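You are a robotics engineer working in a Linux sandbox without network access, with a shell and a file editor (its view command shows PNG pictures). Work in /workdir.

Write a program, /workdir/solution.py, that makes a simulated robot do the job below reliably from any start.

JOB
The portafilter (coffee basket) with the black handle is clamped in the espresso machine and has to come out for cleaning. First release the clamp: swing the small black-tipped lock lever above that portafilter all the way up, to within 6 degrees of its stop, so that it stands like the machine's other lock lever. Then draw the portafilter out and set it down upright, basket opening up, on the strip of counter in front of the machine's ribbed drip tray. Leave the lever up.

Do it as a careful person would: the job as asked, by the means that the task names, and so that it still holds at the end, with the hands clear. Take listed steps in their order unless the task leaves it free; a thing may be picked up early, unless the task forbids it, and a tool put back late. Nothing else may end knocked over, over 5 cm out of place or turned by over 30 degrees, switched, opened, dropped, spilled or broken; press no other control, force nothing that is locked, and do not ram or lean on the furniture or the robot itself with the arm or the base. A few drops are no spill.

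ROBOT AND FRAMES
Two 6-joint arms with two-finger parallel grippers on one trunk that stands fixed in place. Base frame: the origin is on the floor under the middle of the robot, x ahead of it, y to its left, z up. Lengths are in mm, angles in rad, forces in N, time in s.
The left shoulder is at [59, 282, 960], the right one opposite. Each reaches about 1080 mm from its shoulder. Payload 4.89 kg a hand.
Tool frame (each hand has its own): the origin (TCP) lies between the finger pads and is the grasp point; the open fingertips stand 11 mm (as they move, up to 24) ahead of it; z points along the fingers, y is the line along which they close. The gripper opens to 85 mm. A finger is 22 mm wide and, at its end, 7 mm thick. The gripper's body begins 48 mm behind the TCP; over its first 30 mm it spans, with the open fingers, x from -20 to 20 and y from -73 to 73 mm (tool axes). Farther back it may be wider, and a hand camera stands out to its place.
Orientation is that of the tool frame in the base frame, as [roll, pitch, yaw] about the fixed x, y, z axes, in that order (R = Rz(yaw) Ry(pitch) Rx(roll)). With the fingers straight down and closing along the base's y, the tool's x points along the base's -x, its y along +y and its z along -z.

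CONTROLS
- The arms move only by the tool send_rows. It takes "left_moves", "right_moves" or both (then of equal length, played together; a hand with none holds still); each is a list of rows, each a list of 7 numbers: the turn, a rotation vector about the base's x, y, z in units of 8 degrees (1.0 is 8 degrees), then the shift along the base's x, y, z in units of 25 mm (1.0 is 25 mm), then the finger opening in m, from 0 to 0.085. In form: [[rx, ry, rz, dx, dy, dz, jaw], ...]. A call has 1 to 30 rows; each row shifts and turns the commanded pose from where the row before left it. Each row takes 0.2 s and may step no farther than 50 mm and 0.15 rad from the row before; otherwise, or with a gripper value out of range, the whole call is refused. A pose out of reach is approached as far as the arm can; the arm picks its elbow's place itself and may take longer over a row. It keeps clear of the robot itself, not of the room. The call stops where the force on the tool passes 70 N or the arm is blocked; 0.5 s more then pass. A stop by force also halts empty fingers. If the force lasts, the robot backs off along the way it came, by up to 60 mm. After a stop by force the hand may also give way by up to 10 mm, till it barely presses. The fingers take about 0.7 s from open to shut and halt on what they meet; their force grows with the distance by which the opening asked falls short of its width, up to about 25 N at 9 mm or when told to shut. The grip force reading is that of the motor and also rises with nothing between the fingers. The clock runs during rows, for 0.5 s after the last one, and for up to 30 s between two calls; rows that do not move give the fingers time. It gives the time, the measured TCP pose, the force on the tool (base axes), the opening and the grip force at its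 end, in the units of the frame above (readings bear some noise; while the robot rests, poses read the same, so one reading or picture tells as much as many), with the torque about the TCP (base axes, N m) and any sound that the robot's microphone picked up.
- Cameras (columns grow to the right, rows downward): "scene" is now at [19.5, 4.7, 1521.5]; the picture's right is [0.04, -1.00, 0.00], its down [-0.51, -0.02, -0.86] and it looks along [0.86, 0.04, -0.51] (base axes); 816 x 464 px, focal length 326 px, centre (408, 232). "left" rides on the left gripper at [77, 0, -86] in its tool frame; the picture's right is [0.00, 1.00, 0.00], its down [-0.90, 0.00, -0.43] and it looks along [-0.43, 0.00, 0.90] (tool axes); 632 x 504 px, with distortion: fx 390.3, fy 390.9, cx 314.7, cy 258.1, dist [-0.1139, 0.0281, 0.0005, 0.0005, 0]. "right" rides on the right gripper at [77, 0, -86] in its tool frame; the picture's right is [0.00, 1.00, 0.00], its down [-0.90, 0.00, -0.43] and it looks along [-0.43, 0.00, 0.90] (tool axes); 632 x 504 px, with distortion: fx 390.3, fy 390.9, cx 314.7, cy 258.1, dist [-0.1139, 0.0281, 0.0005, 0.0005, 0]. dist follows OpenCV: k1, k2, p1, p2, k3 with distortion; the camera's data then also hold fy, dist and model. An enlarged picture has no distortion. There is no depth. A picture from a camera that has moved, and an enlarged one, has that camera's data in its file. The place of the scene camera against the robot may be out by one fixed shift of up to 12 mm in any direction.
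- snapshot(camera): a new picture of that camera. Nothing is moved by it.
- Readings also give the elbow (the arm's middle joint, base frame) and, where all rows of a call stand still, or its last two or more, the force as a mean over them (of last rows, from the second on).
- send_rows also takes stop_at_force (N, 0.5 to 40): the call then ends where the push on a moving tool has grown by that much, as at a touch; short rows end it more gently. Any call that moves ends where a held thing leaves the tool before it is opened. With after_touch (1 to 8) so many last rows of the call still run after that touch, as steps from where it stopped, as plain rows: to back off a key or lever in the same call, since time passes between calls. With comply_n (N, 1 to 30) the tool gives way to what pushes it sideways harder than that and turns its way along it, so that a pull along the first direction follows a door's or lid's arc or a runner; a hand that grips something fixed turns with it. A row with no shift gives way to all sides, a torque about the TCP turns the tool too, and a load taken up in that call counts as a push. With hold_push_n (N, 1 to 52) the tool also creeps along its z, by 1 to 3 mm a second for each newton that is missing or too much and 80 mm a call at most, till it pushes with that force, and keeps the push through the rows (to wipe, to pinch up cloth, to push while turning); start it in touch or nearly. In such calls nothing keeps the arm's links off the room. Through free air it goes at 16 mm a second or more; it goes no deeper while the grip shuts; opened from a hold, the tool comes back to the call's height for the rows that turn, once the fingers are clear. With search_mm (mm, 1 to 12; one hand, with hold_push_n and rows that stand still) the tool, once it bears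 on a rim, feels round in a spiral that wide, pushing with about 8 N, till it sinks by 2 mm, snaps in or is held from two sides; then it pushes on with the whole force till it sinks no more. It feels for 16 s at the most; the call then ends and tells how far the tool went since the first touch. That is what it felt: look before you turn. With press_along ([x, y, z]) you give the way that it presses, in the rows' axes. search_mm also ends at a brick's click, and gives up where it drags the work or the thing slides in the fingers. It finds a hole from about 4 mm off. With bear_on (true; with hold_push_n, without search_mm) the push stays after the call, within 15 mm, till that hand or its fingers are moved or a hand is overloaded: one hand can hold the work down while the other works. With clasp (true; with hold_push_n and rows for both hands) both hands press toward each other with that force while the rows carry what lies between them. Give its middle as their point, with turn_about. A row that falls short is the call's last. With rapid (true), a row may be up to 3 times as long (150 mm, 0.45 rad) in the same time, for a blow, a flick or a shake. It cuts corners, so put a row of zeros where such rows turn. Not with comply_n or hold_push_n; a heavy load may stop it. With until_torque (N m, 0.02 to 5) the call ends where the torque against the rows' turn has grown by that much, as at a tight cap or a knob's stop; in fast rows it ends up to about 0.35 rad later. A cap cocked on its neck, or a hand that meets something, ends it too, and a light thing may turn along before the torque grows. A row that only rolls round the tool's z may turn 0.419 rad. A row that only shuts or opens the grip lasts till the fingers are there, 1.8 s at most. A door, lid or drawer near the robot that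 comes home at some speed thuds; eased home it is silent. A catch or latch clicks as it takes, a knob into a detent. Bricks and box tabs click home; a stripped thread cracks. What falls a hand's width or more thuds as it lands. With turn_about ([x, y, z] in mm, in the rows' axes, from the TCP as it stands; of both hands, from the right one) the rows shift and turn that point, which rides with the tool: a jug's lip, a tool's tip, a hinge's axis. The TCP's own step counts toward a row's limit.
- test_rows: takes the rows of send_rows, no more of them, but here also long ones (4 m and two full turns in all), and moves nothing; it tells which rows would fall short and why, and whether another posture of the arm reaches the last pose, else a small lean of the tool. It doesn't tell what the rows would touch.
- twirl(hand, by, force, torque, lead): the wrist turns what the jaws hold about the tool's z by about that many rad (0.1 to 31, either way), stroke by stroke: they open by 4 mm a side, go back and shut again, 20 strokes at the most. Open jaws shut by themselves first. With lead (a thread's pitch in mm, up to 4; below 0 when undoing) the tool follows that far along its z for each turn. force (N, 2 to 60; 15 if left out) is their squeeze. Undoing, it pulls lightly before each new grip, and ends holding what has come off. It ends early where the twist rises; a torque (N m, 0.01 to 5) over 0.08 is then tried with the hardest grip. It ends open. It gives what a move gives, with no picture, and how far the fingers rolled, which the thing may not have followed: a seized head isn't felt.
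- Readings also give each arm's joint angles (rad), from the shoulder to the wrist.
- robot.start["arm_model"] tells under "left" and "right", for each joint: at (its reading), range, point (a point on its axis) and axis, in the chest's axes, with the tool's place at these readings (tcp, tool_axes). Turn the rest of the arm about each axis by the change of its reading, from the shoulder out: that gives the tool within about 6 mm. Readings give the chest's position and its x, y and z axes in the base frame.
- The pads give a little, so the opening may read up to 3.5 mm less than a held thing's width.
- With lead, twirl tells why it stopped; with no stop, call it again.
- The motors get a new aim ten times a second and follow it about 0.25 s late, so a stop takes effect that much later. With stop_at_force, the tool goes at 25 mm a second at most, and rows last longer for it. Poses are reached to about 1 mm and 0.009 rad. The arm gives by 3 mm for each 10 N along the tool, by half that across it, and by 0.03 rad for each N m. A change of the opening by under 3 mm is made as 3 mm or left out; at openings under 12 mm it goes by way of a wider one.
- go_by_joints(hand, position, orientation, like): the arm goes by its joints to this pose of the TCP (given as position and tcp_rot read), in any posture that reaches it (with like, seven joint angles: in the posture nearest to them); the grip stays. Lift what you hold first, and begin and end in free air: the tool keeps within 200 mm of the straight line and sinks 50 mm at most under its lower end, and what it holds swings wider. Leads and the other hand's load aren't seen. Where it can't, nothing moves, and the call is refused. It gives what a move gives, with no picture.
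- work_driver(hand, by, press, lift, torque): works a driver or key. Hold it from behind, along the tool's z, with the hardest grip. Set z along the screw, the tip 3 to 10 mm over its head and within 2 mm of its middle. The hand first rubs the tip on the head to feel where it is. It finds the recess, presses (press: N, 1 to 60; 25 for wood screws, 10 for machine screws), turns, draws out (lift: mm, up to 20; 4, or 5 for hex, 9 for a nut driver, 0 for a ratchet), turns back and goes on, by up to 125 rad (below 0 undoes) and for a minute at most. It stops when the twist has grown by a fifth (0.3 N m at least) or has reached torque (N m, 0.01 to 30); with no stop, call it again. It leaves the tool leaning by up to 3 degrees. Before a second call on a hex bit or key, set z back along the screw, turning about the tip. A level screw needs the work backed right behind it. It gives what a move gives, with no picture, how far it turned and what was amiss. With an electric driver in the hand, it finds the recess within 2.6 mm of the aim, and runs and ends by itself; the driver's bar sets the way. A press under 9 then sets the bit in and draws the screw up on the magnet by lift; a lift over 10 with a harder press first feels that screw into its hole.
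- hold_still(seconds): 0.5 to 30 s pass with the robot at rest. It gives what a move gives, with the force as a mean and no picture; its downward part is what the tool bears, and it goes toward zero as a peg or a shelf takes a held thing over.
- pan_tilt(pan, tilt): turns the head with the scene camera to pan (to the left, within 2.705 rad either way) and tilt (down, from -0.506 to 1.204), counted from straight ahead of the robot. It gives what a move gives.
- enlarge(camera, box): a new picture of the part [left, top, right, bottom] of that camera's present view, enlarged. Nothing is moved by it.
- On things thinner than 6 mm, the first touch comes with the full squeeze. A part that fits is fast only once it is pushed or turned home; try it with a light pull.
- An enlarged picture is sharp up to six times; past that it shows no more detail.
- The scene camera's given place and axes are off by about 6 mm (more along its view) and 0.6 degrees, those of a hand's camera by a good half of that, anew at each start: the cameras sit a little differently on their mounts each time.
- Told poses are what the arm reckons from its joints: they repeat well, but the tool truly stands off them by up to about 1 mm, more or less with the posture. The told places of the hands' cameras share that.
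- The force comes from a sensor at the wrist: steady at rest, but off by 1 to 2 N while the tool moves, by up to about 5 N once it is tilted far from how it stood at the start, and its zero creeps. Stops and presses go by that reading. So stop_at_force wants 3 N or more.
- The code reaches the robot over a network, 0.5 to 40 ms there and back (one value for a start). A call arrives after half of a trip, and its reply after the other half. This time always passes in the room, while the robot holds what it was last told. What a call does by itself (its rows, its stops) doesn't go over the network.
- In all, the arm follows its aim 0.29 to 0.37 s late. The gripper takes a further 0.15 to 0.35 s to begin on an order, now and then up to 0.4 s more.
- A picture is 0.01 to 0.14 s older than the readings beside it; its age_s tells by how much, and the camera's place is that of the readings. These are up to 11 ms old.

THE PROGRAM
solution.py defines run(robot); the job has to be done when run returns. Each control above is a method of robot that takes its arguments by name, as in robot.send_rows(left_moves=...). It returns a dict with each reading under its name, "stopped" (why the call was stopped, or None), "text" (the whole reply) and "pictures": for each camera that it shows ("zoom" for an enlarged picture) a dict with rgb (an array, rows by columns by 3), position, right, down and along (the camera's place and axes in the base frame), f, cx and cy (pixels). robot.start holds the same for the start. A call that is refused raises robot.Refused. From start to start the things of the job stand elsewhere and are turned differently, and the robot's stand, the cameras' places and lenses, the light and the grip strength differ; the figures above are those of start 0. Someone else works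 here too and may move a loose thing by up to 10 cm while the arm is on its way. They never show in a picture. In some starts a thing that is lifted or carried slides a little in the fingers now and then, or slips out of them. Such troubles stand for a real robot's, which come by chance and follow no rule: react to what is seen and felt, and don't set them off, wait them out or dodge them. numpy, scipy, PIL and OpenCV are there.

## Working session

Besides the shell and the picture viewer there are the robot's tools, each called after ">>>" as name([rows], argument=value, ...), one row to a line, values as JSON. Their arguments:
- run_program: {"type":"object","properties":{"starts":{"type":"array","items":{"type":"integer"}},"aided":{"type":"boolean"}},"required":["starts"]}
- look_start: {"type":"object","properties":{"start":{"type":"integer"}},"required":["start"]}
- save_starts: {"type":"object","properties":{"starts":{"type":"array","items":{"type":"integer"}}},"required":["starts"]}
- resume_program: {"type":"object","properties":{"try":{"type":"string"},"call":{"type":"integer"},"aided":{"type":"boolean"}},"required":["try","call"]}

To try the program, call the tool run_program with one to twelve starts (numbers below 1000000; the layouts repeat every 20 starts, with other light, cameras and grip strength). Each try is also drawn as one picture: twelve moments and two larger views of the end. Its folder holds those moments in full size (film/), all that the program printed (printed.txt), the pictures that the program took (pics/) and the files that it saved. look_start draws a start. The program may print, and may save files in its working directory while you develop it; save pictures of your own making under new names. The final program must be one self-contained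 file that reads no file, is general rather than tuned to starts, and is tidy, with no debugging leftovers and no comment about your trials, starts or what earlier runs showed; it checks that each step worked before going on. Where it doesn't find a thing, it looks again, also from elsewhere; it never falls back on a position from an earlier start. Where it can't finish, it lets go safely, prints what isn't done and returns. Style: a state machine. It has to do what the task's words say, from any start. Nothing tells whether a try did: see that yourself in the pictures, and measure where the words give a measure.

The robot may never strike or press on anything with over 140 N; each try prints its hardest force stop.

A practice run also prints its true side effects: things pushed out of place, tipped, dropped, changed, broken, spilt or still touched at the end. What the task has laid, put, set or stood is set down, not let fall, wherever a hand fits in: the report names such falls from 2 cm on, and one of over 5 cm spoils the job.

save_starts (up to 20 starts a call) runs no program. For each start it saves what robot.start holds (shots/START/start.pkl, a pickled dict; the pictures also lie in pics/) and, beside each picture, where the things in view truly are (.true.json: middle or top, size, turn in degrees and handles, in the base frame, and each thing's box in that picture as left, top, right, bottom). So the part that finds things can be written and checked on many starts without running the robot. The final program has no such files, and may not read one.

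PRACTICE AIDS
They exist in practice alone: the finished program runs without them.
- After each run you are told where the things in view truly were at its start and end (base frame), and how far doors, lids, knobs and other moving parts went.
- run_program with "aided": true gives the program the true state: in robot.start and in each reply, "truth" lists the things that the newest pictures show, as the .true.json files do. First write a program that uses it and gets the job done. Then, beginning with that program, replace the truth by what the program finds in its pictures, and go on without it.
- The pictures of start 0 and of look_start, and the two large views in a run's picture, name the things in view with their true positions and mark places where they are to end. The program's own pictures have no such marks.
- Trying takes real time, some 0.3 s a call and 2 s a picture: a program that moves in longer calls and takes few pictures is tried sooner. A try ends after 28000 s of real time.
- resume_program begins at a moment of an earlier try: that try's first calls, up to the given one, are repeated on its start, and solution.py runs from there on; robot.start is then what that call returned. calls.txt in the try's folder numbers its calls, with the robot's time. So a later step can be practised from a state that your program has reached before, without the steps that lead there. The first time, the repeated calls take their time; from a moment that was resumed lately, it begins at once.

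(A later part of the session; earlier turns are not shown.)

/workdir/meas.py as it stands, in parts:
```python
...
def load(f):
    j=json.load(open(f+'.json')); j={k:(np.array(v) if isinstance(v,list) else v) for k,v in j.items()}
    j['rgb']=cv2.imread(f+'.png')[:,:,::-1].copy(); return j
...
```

```bash
cd /workdir && ls && cat kin.py devlib.py meas.py && cat aided_v1.py && cat solution.py
```

```text
__pycache__
aided_v1.py
clear.py
devlib.py
kin.py
meas.py
mont.py
pics
runs
shots
solution.py
start0
v
import numpy as np, pickle
from scipy.spatial.transform import Rotation as Rot
def rotv(v): return Rot.from_rotvec(v).as_matrix()
class Chain:
    def __init__(s,m,chest=(0,0,960)):
        s.at=np.array(m['at']); s.range=np.array(m['range']); s.pt=np.array(m['point'])+chest; s.ax=np.array(m['axis'])
        s.tcp=np.array(m['tcp'])+chest; s.R0=np.array(m['tool_axes']).T
    def fk(s,q):
        R=np.eye(3); t=np.zeros(3); P=[];A=[]
        for i in range(7):
            p=R@s.pt[i]+t; a=R@s.ax[i]; P.append(p);A.append(a)
            D=rotv(a*(q[i]-s.at[i])); R=D@R; t=D@(t-p)+p
        return R@s.tcp+t,R@s.R0,np.array(P),np.array(A)
    def ik(s,p,R,q):
        q=np.array(q,float)
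        for _ in range(60):
            p0,R0,P,A=s.fk(q)
            e=np.r_[(p-p0)/300,Rot.from_matrix(R@R0.T).as_rotvec()]
            if np.abs(e).max()<1e-4: return q
            J=np.c_[np.cross(A,p0-P)/300,A].T
            d=J.T@np.linalg.solve(J@J.T+1e-4*np.eye(6),e)
            q+=d*min(1,0.4/np.abs(d).max())
        return None
def tool(head,pitch,up=True):
    h,p=np.radians([head,pitch])
    z=np.array([np.cos(h)*np.cos(p),np.sin(h)*np.cos(p),-np.sin(p)])
    y=np.array([-np.sin(h),np.cos(h),0])*(-1 if up else 1)
    return np.c_[np.cross(y,z),y,z]
import numpy as np, pickle, sys
from kin import *
np.set_printoptions(precision=2,suppress=True,linewidth=200)
class Dev:
    def __init__(s,robot):
        s.robot=robot; s.st=dict(robot.start); s.jaw={h:min(85,s.st[h+'_width']) for h in('left','right')}; s.n=0; s.cmd={h:s.pose(h) for h in ('left','right')}
        s.ch={h:Chain(robot.start['arm_model'][h]) for h in ('left','right')} if 'arm_model' in robot.start else None
    def upd(s,r,h=None,tag=''):
        s.st.update(r)
        if h: print(tag,h,'t',r.get('clock'),'p',r[h+'_position'],'F',r[h+'_contact_force'],'M',r[h+'_moment'],'w',r[h+'_width'],'g',r[h+'_finger_force'],'stop',r['stopped'],{k:v for k,v in r.items() if not k.startswith(('left_','right_','left joints','right joints','chest','head','clock','text','truth','pictures','stopped'))},list(r['pictures']))
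        return r
    def pose(s,h): return np.array(s.st[h+'_position']),Rot.from_euler('xyz',s.st[h+'_tcp_rot']).as_matrix()
    def rows(s,h,way,step=30,turn=0.12):
        p,R=s.cmd[h]; rows=[]
        for p1,R1 in way:
            p1=p if p1 is None else np.array(p1,float); R1=R if R1 is None else R1
            v=Rot.from_matrix(R1@R.T).as_rotvec(); d=p1-p
            n=max(1,int(np.ceil(max(np.linalg.norm(d)/step,np.linalg.norm(v)/turn))))
            rows+=[[*(v/n/np.radians(8)),*(d/n/25),s.jaw[h]/1000]]*n; p,R=p1,R1
        s.cmd[h]=(p,R)
        return [[float(x) for x in r] for r in rows]
    def path(s,h,way,step=30,turn=0.12,tag='',**kw):
        rows=s.rows(h,way,step,turn)
        for i in range(0,len(rows),30):
            r=s.upd(s.robot.send_rows(**{h+'_moves':rows[i:i+30]},**kw),h,tag)
            if r['stopped']: s.cmd[h]=s.pose(h); break
        return r
    def go(s,h,p=None,R=None,**kw): return s.path(h,[(p,R)],**kw)
    def grip(s,h,w,n=1,**kw):
        s.jaw[h]=w
        return s.upd(s.robot.send_rows(**{h+'_moves':[[0]*6+[w/1000]]*n},**kw),h,'grip')
    def joints(s,h,p,R,like):
        r=s.upd(s.robot.go_by_joints(hand=h,position=[float(x) for x in p],orientation=[float(x) for x in Rot.from_matrix(R).as_euler('xyz')],like=[float(x) for x in like]),h,'joints')
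        s.cmd[h]=(np.array(p,float),R)
        print('   q',r[h+'_joint angles']); return r
    def thing(s,name):
        return next((t for t in s.st.get('truth',[]) if t['name']==name),None)
    def snap(s,c):
        r=s.robot.snapshot(camera=c); s.st['truth']=r.get('truth',[]); return r['pictures'][c]
    def zoom(s,c,pic,P,half):
        u=project(pic,P); H,W=pic['rgb'].shape[:2]
        hw=half*pic['f']/((P-pic['position'])@pic['along']); hh=hw*H/W
        x=np.clip(u[0],hw,W-hw); y=np.clip(u[1],hh,H-hh)
        return s.robot.enlarge(camera=c,box=[int(x-hw),int(y-hh),int(x+hw),int(y+hh)])['pictures']['zoom']
def project(pic,P):
    d=np.asarray(P,float)-pic['position']
    z=d@pic['along']; x=d@pic['right']/z; y=d@pic['down']/z
    if 'dist' in pic:
        k1,k2,p1,p2,k3=pic['dist']; r2=x*x+y*y; k=1+k1*r2+k2*r2*r2+k3*r2**3
        x,y=x*k+2*p1*x*y+p2*(r2+2*x*x),y*k+p1*(r2+2*y*y)+2*p2*x*y
    return np.stack([pic['cx']+pic['f']*x,pic['cy']+pic.get('fy',pic['f'])*y],-1)
import json,cv2,numpy as np
from devlib import project
def load(f):
    j=json.load(open(f+'.json')); j={k:(np.array(v) if isinstance(v,list) else v) for k,v in j.items()}
    j['rgb']=cv2.imread(f+'.png')[:,:,::-1].copy(); return j
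def ray(p,u):
    K=np.array([[p['f'],0,p['cx']],[0,p.get('fy',p['f']),p['cy']],[0,0,1]])
    x,y=cv2.undistortPoints(np.array([[u]],float),K,p.get('dist'))[0,0]
    return p['along']+x*p['right']+y*p['down']
def hit(p,u,ax,v):
    r=ray(p,u); return p['position']+r*(v-p['position'][ax])/r[ax]
def tri(*obs):
    A=np.zeros((3,3));b=np.zeros(3)
    for p,u in obs:
        r=ray(p,u); r/=np.linalg.norm(r); M=np.eye(3)-np.outer(r,r); A+=M; b+=M@p['position']
    return np.linalg.solve(A,b)
import sys; sys.path.insert(0,'/workdir')
from devlib import *
def run(robot):
    out=sys.stdout; sys.stdout=open('log.txt','w')
    try: go(robot)
    finally: sys.stdout.close(); sys.stdout=out
def go(robot):
    d=Dev(robot)
    piv=np.array(d.thing('right group lock lever')['pivot']); O=piv+[0,125,0]
    def show(c='right'):
        d.snap(c); t=d.thing('black portafilter'); print('   PF',t and (t['centre']-O,t['yaw'],t['tilt'],t['foot_top_z']))
    d.go('left',[300,400,1400])
    d.go('right',[280,-330,1330])
    c=d.ch['right']
    p=O+[-240,-180,-65]; R=tool(10,10)
    d.joints('right',p,R,c.ik(p,R,[0.5,-0.3,0,1.5,-0.8,-1.57,0]))
    d.jaw['right']=0
    def at(a,r=84,off=24):
        a=np.radians(a); return piv+[-r*np.cos(a),0,r*np.sin(a)-off]
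    d.path('right',[(at(-31)+[-60,0,-12],tool(0,0)),(at(-31)+[0,0,-12],None)],step=20)
    d.path('right',[(at(a),None) for a in (-31,-25,-19)],step=5,stop_at_force=30,tag='LEVER1')
    d.path('right',[(at(a),None) for a in range(-13,30,6)],step=5,stop_at_force=12,tag='LEVER2')
    p=d.pose('right')[0]
    d.path('right',[(p+[-8,0,-15],None),(p+[-90,0,-25],None)],step=15)
    R=tool(0,25); g=piv+[-20,0,-126]-12*R[:,2]
    d.jaw['right']=50
    d.go('right',g+[-120,0,0],R)
    d.go('right',g,R,step=5,stop_at_force=8)
    d.grip('right',0)
    d.go('right',g+[-105,0,1],step=5,stop_at_force=15,tag='OUT'); show()
    r=d.upd(robot.hold_still(seconds=0.5),'right'); print(r['text'])
    d.go('right',O+[-150,-110,-205],tool(10,25),step=12,tag='C1'); show()
    d.go('right',O+[-185,0,-215],tool(50,25),step=15,turn=0.08,tag='C2'); show()
    d.go('right',O+[-190,60,-250],tool(64,25),step=15,turn=0.08,tag='C3'); show()
    d.go('right',O+[-186,70,-280],tool(66,25),step=10,tag='C4'); show()
    d.go('right',O+[-186,70,-320],step=2,stop_at_force=5,tag='DOWN'); show()
    d.grip('right',45)
    p,R=d.cmd['right']
    d.go('right',p-40*R[:,2]+[-0,0,30],step=8); show()
    d.go('right',O+[-280,-100,-150],tool(30,25),step=20); show('scene')
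import sys; sys.path.insert(0,'/workdir')
from devlib import *
def run(robot):
    out=sys.stdout; sys.stdout=open('log.txt','w')
    try: go(robot)
    finally: sys.stdout.close(); sys.stdout=out
def go(robot):
    d=Dev(robot); data=[]
    piv=np.array(d.thing('right group lock lever')['pivot']); O=piv+[0,125,0]
    def show(tag,c='right'):
        pic=d.snap(c); data.append(dict(tag=tag,cam=c,pic=pic,tool=d.pose('right'),O=O,pf=d.thing('black portafilter'),lever=d.thing('right group lock lever'),width=d.st['right_width']))
        pickle.dump(data,open('data.pkl','wb')); return pic
    d.go('left',[300,420,1400])
    d.go('right',[280,-370,1330])
    d.upd(robot.pan_tilt(pan=float(np.arctan2(O[1],O[0])),tilt=0.5))
    pic=show('scene','scene')
    z=d.zoom('scene',pic,O+[-50,0,-120],480); data.append(dict(data[-1],tag='zoom',pic=z))
    c=d.ch['right']
    p=O+[-240,-170,-50]; R=tool(15,0)
    d.joints('right',p,R,c.ik(p,R,[0.5,-0.3,0,1.5,-0.8,-1.57,0])); show('v1')
    roll=lambda a:rotv([0,0,np.radians(a)])
    d.go('right',O+[-200,-125,-60],tool(5,0)@roll(60)); show('v2')
    d.go('right',O+[-200,-125,-60],tool(5,0)@roll(-60)); show('v3')
    d.go('right',O+[-200,-230,-80],tool(40,8)); show('v4')
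    d.go('right',O+[-190,-40,-80],tool(-20,5)); show('v5')
    d.jaw['right']=0
    def at(a,r=84,off=24):
        a=np.radians(a); return piv+[-r*np.cos(a),0,r*np.sin(a)-off]
    d.path('right',[(at(-31)+[-70,0,-12],tool(0,0)),(at(-31)+[0,0,-12],None)],step=20)
    d.path('right',[(at(a),None) for a in range(-31,30,6)],step=5,stop_at_force=12,tag='LEVER2')
    p=d.pose('right')[0]
    d.path('right',[(p+[-8,0,-15],None),(p+[-70,0,-25],None)],step=15)
    d.jaw['right']=85
    d.go('right',O+[-200,-200,-60],tool(25,0)); show('up')
    R=tool(0,25); g=piv+[-20,0,-126]-12*R[:,2]
    d.go('right',g+[-130,0,0],R); show('pre')
```

```bash
cd /workdir && cat mont.py; cat clear.py; ls runs runs/009_start26 runs/009_start26/pics; cat shots/0/pics/*scene*.true.json 2>/dev/null | head -100; ls shots/0 shots/0/pics
```

```text
import sys,cv2,numpy as np
out,cols=sys.argv[1],int(sys.argv[2]); ims=[cv2.imread(f) for f in sys.argv[3:]]
h=max(i.shape[0] for i in ims); w=max(i.shape[1] for i in ims)
rows=(len(ims)+cols-1)//cols
M=np.zeros((rows*h,cols*w,3),np.uint8)
for k,i in enumerate(ims):
    M[k//cols*h:k//cols*h+i.shape[0],k%cols*w:k%cols*w+i.shape[1]]=i
if M.shape[1]>1900:
    s=1900/M.shape[1]; M=cv2.resize(M,None,fx=s,fy=s,interpolation=cv2.INTER_AREA)
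cv2.imwrite(out,M)
from kin import *
BOX={'counter':((-223,-1100,-1315),(500,1500,-335)),'tray':((-93,-352,-335),(200,352,-265)),'head':((-18,-380,-38),(500,380,210)),
'body':((170,-380,-335),(500,380,0)),'wand':((-59,-294,-170),(0,-266,150)),'leverR':((-95,-138,-10),(0,-112,50)),'leverL':((-95,112,-10),(0,138,50)),
'grR':((18,-172,-152),(190,-78,0)),'grL':((18,78,-152),(190,172,0)),'jug':((-235,-385,-335),(-115,-288,-235))}
def balls(c,q):
    p,R,P,A=c.fk(q); z=R[:,2]; W=p-242*z
    def seg(a,b,r,n): return [(*(a+(b-a)*t),r) for t in np.linspace(0,1,n)]
    u=lambda v:v/np.linalg.norm(v)
    n=u(P[5]-P[4]); m=u(W-P[5])
    parts={'upper':seg(P[1],P[3]+131*n,60,8),'elbow':seg(P[3],P[3]+150*n,62,3),'fore':seg(P[3],P[4],45,10),'w1':seg(P[4]-25*n,P[5],45,5),'w2':seg(P[5]-25*m,W,45,5),'w3':seg(W-25*z,p-120*z,42,6)}
    return {k:np.array(v) for k,v in parts.items()}
def clear(c,q,O,k=2):
    out=[]
    for pn,B in balls(c,q).items():
        for bn,(lo,hi) in BOX.items():
            X=B[:,:3]-O; d=np.linalg.norm(np.maximum(0,np.maximum(lo-X,X-hi)),axis=1)-B[:,3]
            out.append((round(d.min()),pn,bn))
    return sorted(out)[:k]
if __name__=='__main__':
    np.set_printoptions(precision=2,suppress=True,linewidth=200)
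    s=pickle.load(open('shots/4/start.pkl','rb')); C={h:Chain(s['arm_model'][h]) for h in ('left','right')}
    print(clear(C['right'],[0.506, 0.469, 0.0, 1.229, -0.494, -0.853, -0.449],np.array([673,110,1315])))
    for h,sg in (('right',1),('left',-1)):
      c=C[h]
      poses=[('lever0',(-72,-125,-80),0,0),('lever1',(-78,-125,8),0,0),('grasp',(-25,-125,-122),0,25),('graspL',(-25,125,-122),0,25),('leverL',(-78,125,8),0,0)]
      for hd in (55,65,75,90):
        for y in (-50,50,150):
            x=-148-92*np.cos(np.radians(hd))
            poses+=[(f'set{hd},{y}',(x,sg*y,-312),sg*hd,25),(f'  above',(x,sg*y,-260),sg*hd,25)]
      for n,p,hd,pt in poses:
        res=[];qs=[]
        for O in ([623,10,1315],[623,110,1315],[723,10,1315],[723,110,1315]):
            O=np.array(O); q=c.ik(O+p,tool(hd,pt),[0.5,0.3,0,1.5,-0.5,-1.57,0])
            if q is None: res+=[(-999,"reach",str(O))]; continue
            qs.append(q)
            res+=clear(c,q,O,1)
        print(h,n,sorted(res)[:2],np.min(qs,0)[4:],np.max(qs,0)[4:])
runs:
002_start4
003_start4
004_start4
005_start4
006_start4
007_start4
008_start0
008_start1
008_start10
008_start11
008_start15
008_start2
008_start3
008_start5
008_start6
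008_start7
008_start8
008_start9
009_start26
009_start30
009_start31
009_start35
009_start40
009_start47

runs/009_start26:
calls.txt
data.pkl
film
film.png
log.txt
pics
printed.txt
solution.py

runs/009_start26/pics:
000_left.json
000_left.png
000_right.json
000_right.png
000_scene.json
000_scene.png
005_scene.json
005_scene.png
006_zoom.json
006_zoom.png
008_right.json
008_right.png
011_right.json
011_right.png
013_right.json
013_right.png
016_right.json
016_right.png
018_right.json
018_right.png
025_right.json
025_right.png
028_right.json
028_right.png
{"time_s": 0.0, "things": [{"name": "right group lock lever", "centre": [627.0, -115.0, 1287.0], "handles": [[602.0, -115.0, 1272.0]], "moves": "turns", "axis": [0.0, -1.0, 0.0], "pivot": [673.0, -115.0, 1315.0], "now": 55.0, "shut_open": [0.0, 55.0], "box": [474, 152, 489, 200]}, {"name": "black portafilter", "centre": [681.0, -115.0, 1187.0], "size": [73.0, 188.0, 34.0], "yaw": -90.0, "tilt": 0, "foot_top_z": [1170.0, 1203.0], "box": [454, 195, 485, 236]}, {"name": "coffee station edge", "top": [515.0, 30.0, 980.0], "size": [840.0, 110.0], "yaw": -90.0}, {"name": "left group lock lever", "centre": [624.0, 135.0, 1336.0], "handles": [[597.0, 135.0, 1348.0]], "moves": "turns", "axis": [0.0, -1.0, 0.0], "pivot": [673.0, 135.0, 1315.0], "now": 0.0, "shut_open": [0.0, 55.0], "box": [340, 143, 362, 162]}, {"name": "hot water knob", "centre": [666.0, 290.0, 1395.0], "handles": [[657.0, 290.0, 1395.0]], "moves": "turns", "axis": [1.0, 0.0, 0.0], "pivot": [676.0, 290.0, 1395.0], "now": 0.0, "shut_open": [0.0, 90.0], "box": [262, 104, 286, 130]}, {"name": "left short key", "centre": [671.0, 168.0, 1390.0], "handles": [[667.0, 168.0, 1390.0]], "moves": "slides", "axis": [1.0, 0.0, 0.0], "now": -0.0, "shut_open": [0.0, 4.0], "box":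 [328, 112, 344, 125]}, {"name": "left long key", "centre": [671.0, 135.0, 1390.0], "handles": [[667.0, 135.0, 1390.0]], "moves": "slides", "axis": [1.0, 0.0, 0.0], "now": -0.0, "shut_open": [0.0, 4.0], "box": [345, 112, 361, 125]}, {"name": "left group piston", "centre": [740.0, 135.0, 1234.0], "moves": "slides", "axis": [0.0, 0.0, -1.0], "now": 0.0, "shut_open": [0.0, 28.0], "box": [349, 180, 380, 191]}, {"name": "left flush key", "centre": [671.0, 102.0, 1390.0], "handles": [[667.0, 102.0, 1390.0]], "moves": "slides", "axis": [1.0, 0.0, 0.0], "now": -0.0, "shut_open": [0.0, 4.0], "box": [362, 112, 378, 125]}, {"name": "steam wand", "centre": [628.0, -270.0, 1370.0], "handles": [[628.0, -270.0, 1438.0]], "moves": "slides", "axis": [0.0, 0.0, -1.0], "now": 0.0, "shut_open": [0.0, 105.0], "box": [548, 83, 586, 228]}, {"name": "steam knob", "centre": [665.0, -270.0, 1395.0], "handles": [[657.0, -270.0, 1395.0]], "moves": "turns", "axis": [1.0, 0.0, 0.0], "pivot": [676.0, -270.0, 1395.0], "now": 0.0, "shut_open": [0.0, 90.0], "box": [554, 103, 577, 130]}, {"name": "right flush key", "centre": [671.0, -148.0, 1390.0], "handles": [[667.0, -148.0, 1390.0]], "moves": "slides", "axis": [1.0, 0.0, 0.0], "now": -0.0, "shut_open": [0.0, 4.0], "box": [492, 112, 509, 125]}, {"name": "right long key", "centre": [671.0, -115.0, 1390.0], "handles": [[667.0, -115.0, 1390.0]], "moves": "slides", "axis": [1.0, 0.0, 0.0], "now": -0.0, "shut_open": [0.0, 4.0], "box": [475, 112, 492, 125]}, {"name": "cappuccino cup", "centre": [749.0, 300.0, 1491.0], "size": [112.0, 86.0, 62.0], "yaw": 180.0, "tilt": 180, "foot_top_z": [1460.0, 1522.0], "box": [254, 40, 301, 77]}, {"name": "right short key", "centre": [671.0, -82.0, 1390.0], "handles": [[667.0, -82.0, 1390.0]], "moves": "slides", "axis": [1.0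, 0.0, 0.0], "now": -0.0, "shut_open": [0.0, 4.0], "box": [458, 112, 474, 125]}, {"name": "cappuccino cup", "centre": [749.0, 185.0, 1491.0], "size": [112.0, 86.0, 62.0], "yaw": 180.0, "tilt": 180, "foot_top_z": [1460.0, 1522.0], "box": [311, 40, 356, 77]}]}shots/0:
pics
start.pkl

shots/0/pics:
000_left.json
000_left.png
000_left.true.json
000_right.json
000_right.png
000_right.true.json
000_scene.json
000_scene.png
000_scene.true.json
```

```bash
cd /workdir && python mont.py v/a.png 3 runs/009_start26/pics/0{05_scene,06_zoom,08_right,11_right,13_right,16_right,18_right,25_right,28_right}.png && python mont.py v/b.png 2 runs/009_start*/pics/006_zoom.png
```

```text
(no output)
```

View /workdir/v/a.png

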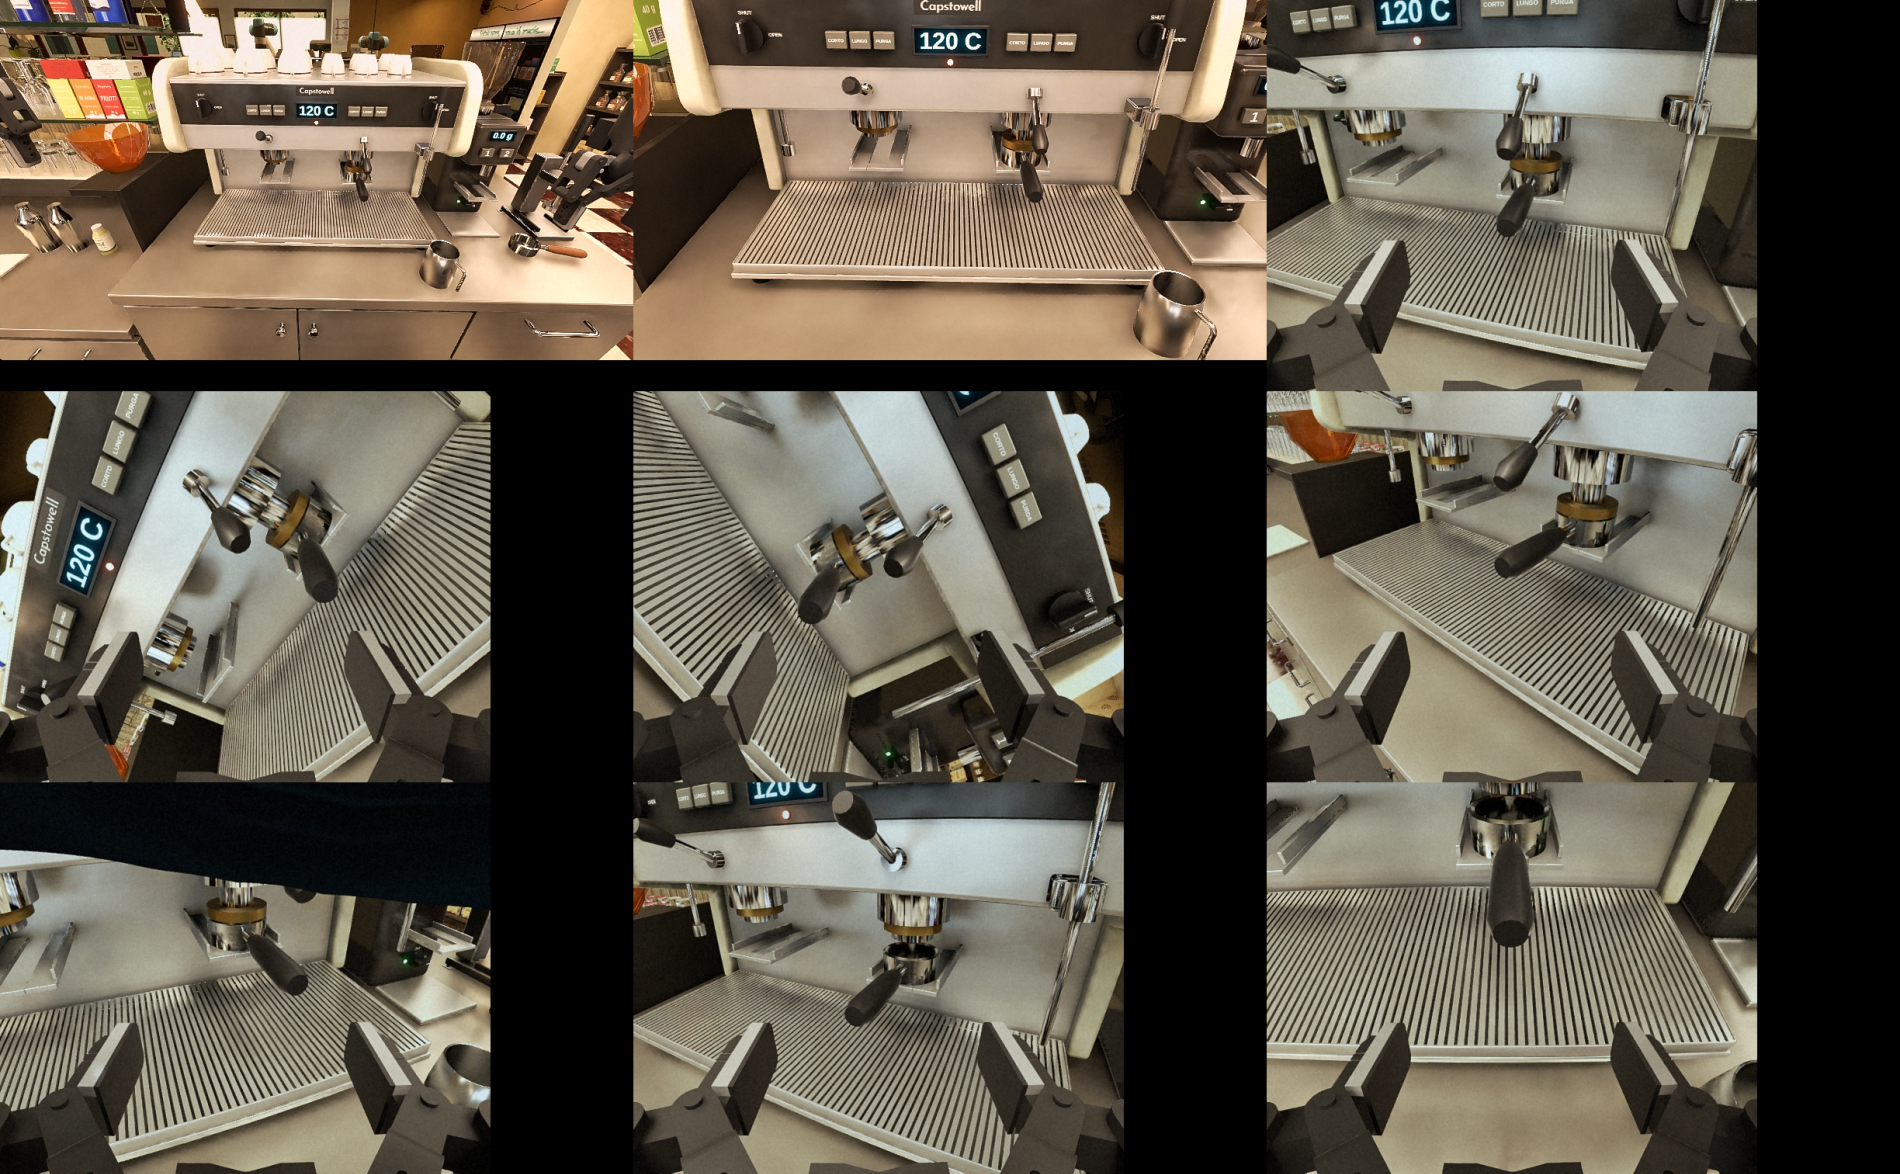

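View /workdir/v/b.png

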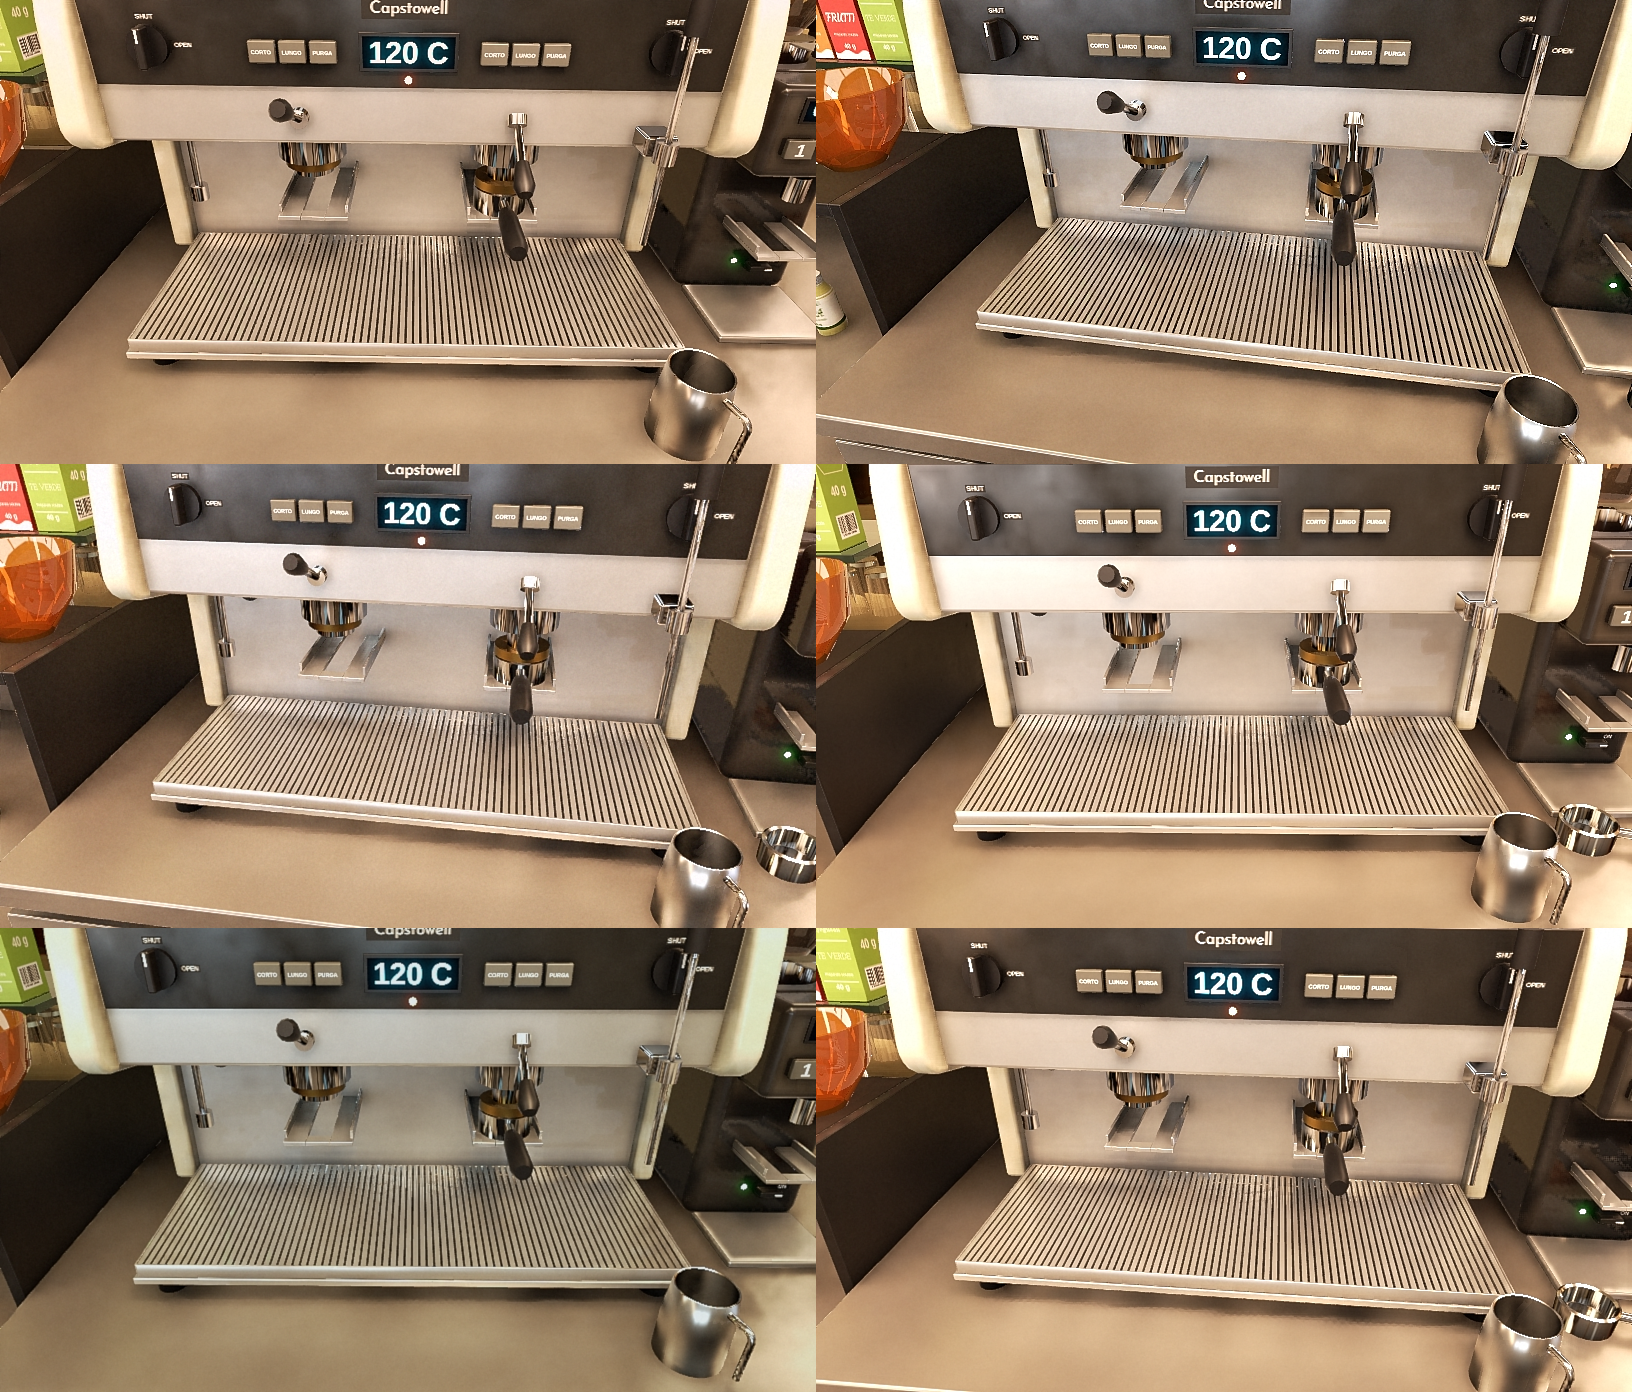

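```bash
cd /workdir && cat > t1.py <<'E'
import pickle,glob,cv2,numpy as np
rows=[]
for f in sorted(glob.glob('runs/009_*/data.pkl')):
    D=pickle.load(open(f,'rb'))
    rows.append(np.hstack([cv2.resize(d['pic']['rgb'][:,:,::-1],(270,215),interpolation=cv2.INTER_AREA) for d in D if d['cam']=='right']))
    print(f,D[0]['O'],[ (d['tag'],d['pic'].get('age_s')) for d in D], D[2]['pic'].keys())
cv2.imwrite('v/a.png',np.vstack(rows))
E
python t1.py; cat runs/009_start26/log.txt | cut -c1-250; cat runs/009_start26/calls.txt | cut -c1-200
```

```text
runs/009_start26/data.pkl [ 623.   10. 1315.] [('scene', 0.015), ('zoom', 0.045), ('v1', 0.045), ('v2', 0.014), ('v3', 0.046), ('v4', 0.024), ('v5', 0.025), ('up', 0.024), ('pre', 0.037)] dict_keys(['position', 'right', 'down', 'along', 'f', 'cx', 'cy', 'fy', 'dist', 'model', 'age_s', 'rgb'])
runs/009_start30/data.pkl [ 623.  110. 1315.] [('scene', 0.047), ('zoom', 0.031), ('v1', 0.022), ('v2', 0.035), ('v3', 0.04), ('v4', 0.026), ('v5', 0.019), ('up', 0.018), ('pre', 0.043)] dict_keys(['position', 'right', 'down', 'along', 'f', 'cx', 'cy', 'fy', 'dist', 'model', 'age_s', 'rgb'])
runs/009_start31/data.pkl [ 723.  110. 1315.] [('scene', 0.091), ('zoom', 0.101), ('v1', 0.097), ('v2', 0.084), ('v3', 0.088), ('v4', 0.098), ('v5', 0.076), ('up', 0.1), ('pre', 0.093)] dict_keys(['position', 'right', 'down', 'along', 'f', 'cx', 'cy', 'fy', 'dist', 'model', 'age_s', 'rgb'])
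runs/009_start35/data.pkl [ 723.   10. 1315.] [('scene', 0.029), ('zoom', 0.036), ('v1', 0.029), ('v2', 0.042), ('v3', 0.043), ('v4', 0.023), ('v5', 0.02), ('up', 0.025), ('pre', 0.049)] dict_keys(['position', 'right', 'down', 'along', 'f', 'cx', 'cy', 'fy', 'dist', 'model', 'age_s', 'rgb'])
runs/009_start40/data.pkl [ 673.   10. 1315.] [('scene', 0.128), ('zoom', 0.125), ('v1', 0.126), ('v2', 0.105), ('v3', 0.105), ('v4', 0.11), ('v5', 0.099), ('up', 0.121), ('pre', 0.117)] dict_keys(['position', 'right', 'down', 'along', 'f', 'cx', 'cy', 'fy', 'dist', 'model', 'age_s', 'rgb'])
runs/009_start47/data.pkl [ 673.   60. 1315.] [('scene', 0.035), ('zoom', 0.032), ('v1', 0.036), ('v2', 0.056), ('v3', 0.054), ('v4', 0.04), ('v5', 0.05), ('up', 0.045), ('pre', 0.032)] dict_keys(['position', 'right', 'down', 'along', 'f', 'cx', 'cy', 'fy', 'dist', 'model', 'age_s', 'rgb'])
 left t 2.9 p [299.1, 419.4, 1399.1] F [0.5, -0.2, 0.1] M [0.05, 0.07, 0.02] w 85.1 g 0.1 stop None {} []
 right t 5.2 p [279.2, -369.2, 1330.1] F [0.7, 0.1, 1.5] M [-0.03, 0.11, 0.01] w 85.1 g 0.0 stop None {} []
joints right t 11.1 p [383.1, -160.1, 1265.1] F [-2.0, 0.2, 2.1] M [-0.07, 0.42, -0.14] w 85.1 g 0.0 stop None {} []
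   q [0.478, -0.543, 0.0, 2.009, -0.105, -1.789, 0.003]
 right t 13.6 p [422.7, -114.8, 1254.6] F [-1.4, 0.1, 1.9] M [-0.02, 0.41, -0.07] w 85.1 g 0.0 stop None {} []
 right t 17.9 p [422.8, -114.8, 1254.6] F [-0.8, 0.7, 1.5] M [0.0, 0.35, -0.14] w 85.1 g 0.1 stop None {} []
 right t 20.8 p [422.0, -220.3, 1234.7] F [-2.1, 0.9, 1.1] M [-0.13, 0.2, -0.32] w 85.1 g 0.0 stop None {} []
 right t 23.6 p [432.6, -30.7, 1235.1] F [-1.1, 0.4, 1.6] M [0.1, 0.33, -0.02] w 85.1 g 0.0 stop None {} []
 right t 26.1 p [550.7, -114.7, 1235.5] F [-1.4, 0.4, 1.4] M [0.01, 0.35, -0.09] w 0.0 g 30.9 stop None {} []
LEVER2 right t 31.3 p [544.2, -114.8, 1320.6] F [-1.8, 0.3, -0.9] M [0.02, 0.43, -0.08] w 0.0 g 31.4 stop stopped in row 23 (right hand): the force on the tool changed by as much as was asked; the commanded pose now lies on the row's line, as far alo
 right t 33.4 p [474.2, -115.2, 1295.8] F [-1.3, 0.3, 1.5] M [0.03, 0.36, -0.07] w 0.0 g 30.5 stop None {} []
 right t 35.0 p [422.2, -190.3, 1255.4] F [-2.4, 1.4, 2.1] M [-0.12, 0.4, -0.36] w 84.8 g 0.1 stop None {} []
 right t 36.9 p [461.5, -114.7, 1194.4] F [-0.9, 0.0, 1.1] M [0.02, 0.19, 0.0] w 84.8 g 0.1 stop None {} []
1 2.9 s send_rows
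2 5.2 s send_rows
3 6.4 s pan_tilt
4 6.4 s snapshot
5 6.4 s enlarge
6 11.1 s go_by_joints
7 11.1 s snapshot
8 13.6 s send_rows
9 13.6 s snapshot
10 17.9 s send_rows
11 18.0 s snapshot
12 20.8 s send_rows
13 20.8 s snapshot
14 23.6 s send_rows
15 23.6 s snapshot
16 26.1 s send_rows
17 31.3 s send_rows
18 33.4 s send_rows
19 35.0 s send_rows
20 35.0 s snapshot
21 36.9 s send_rows
22 36.9 s snapshot
```

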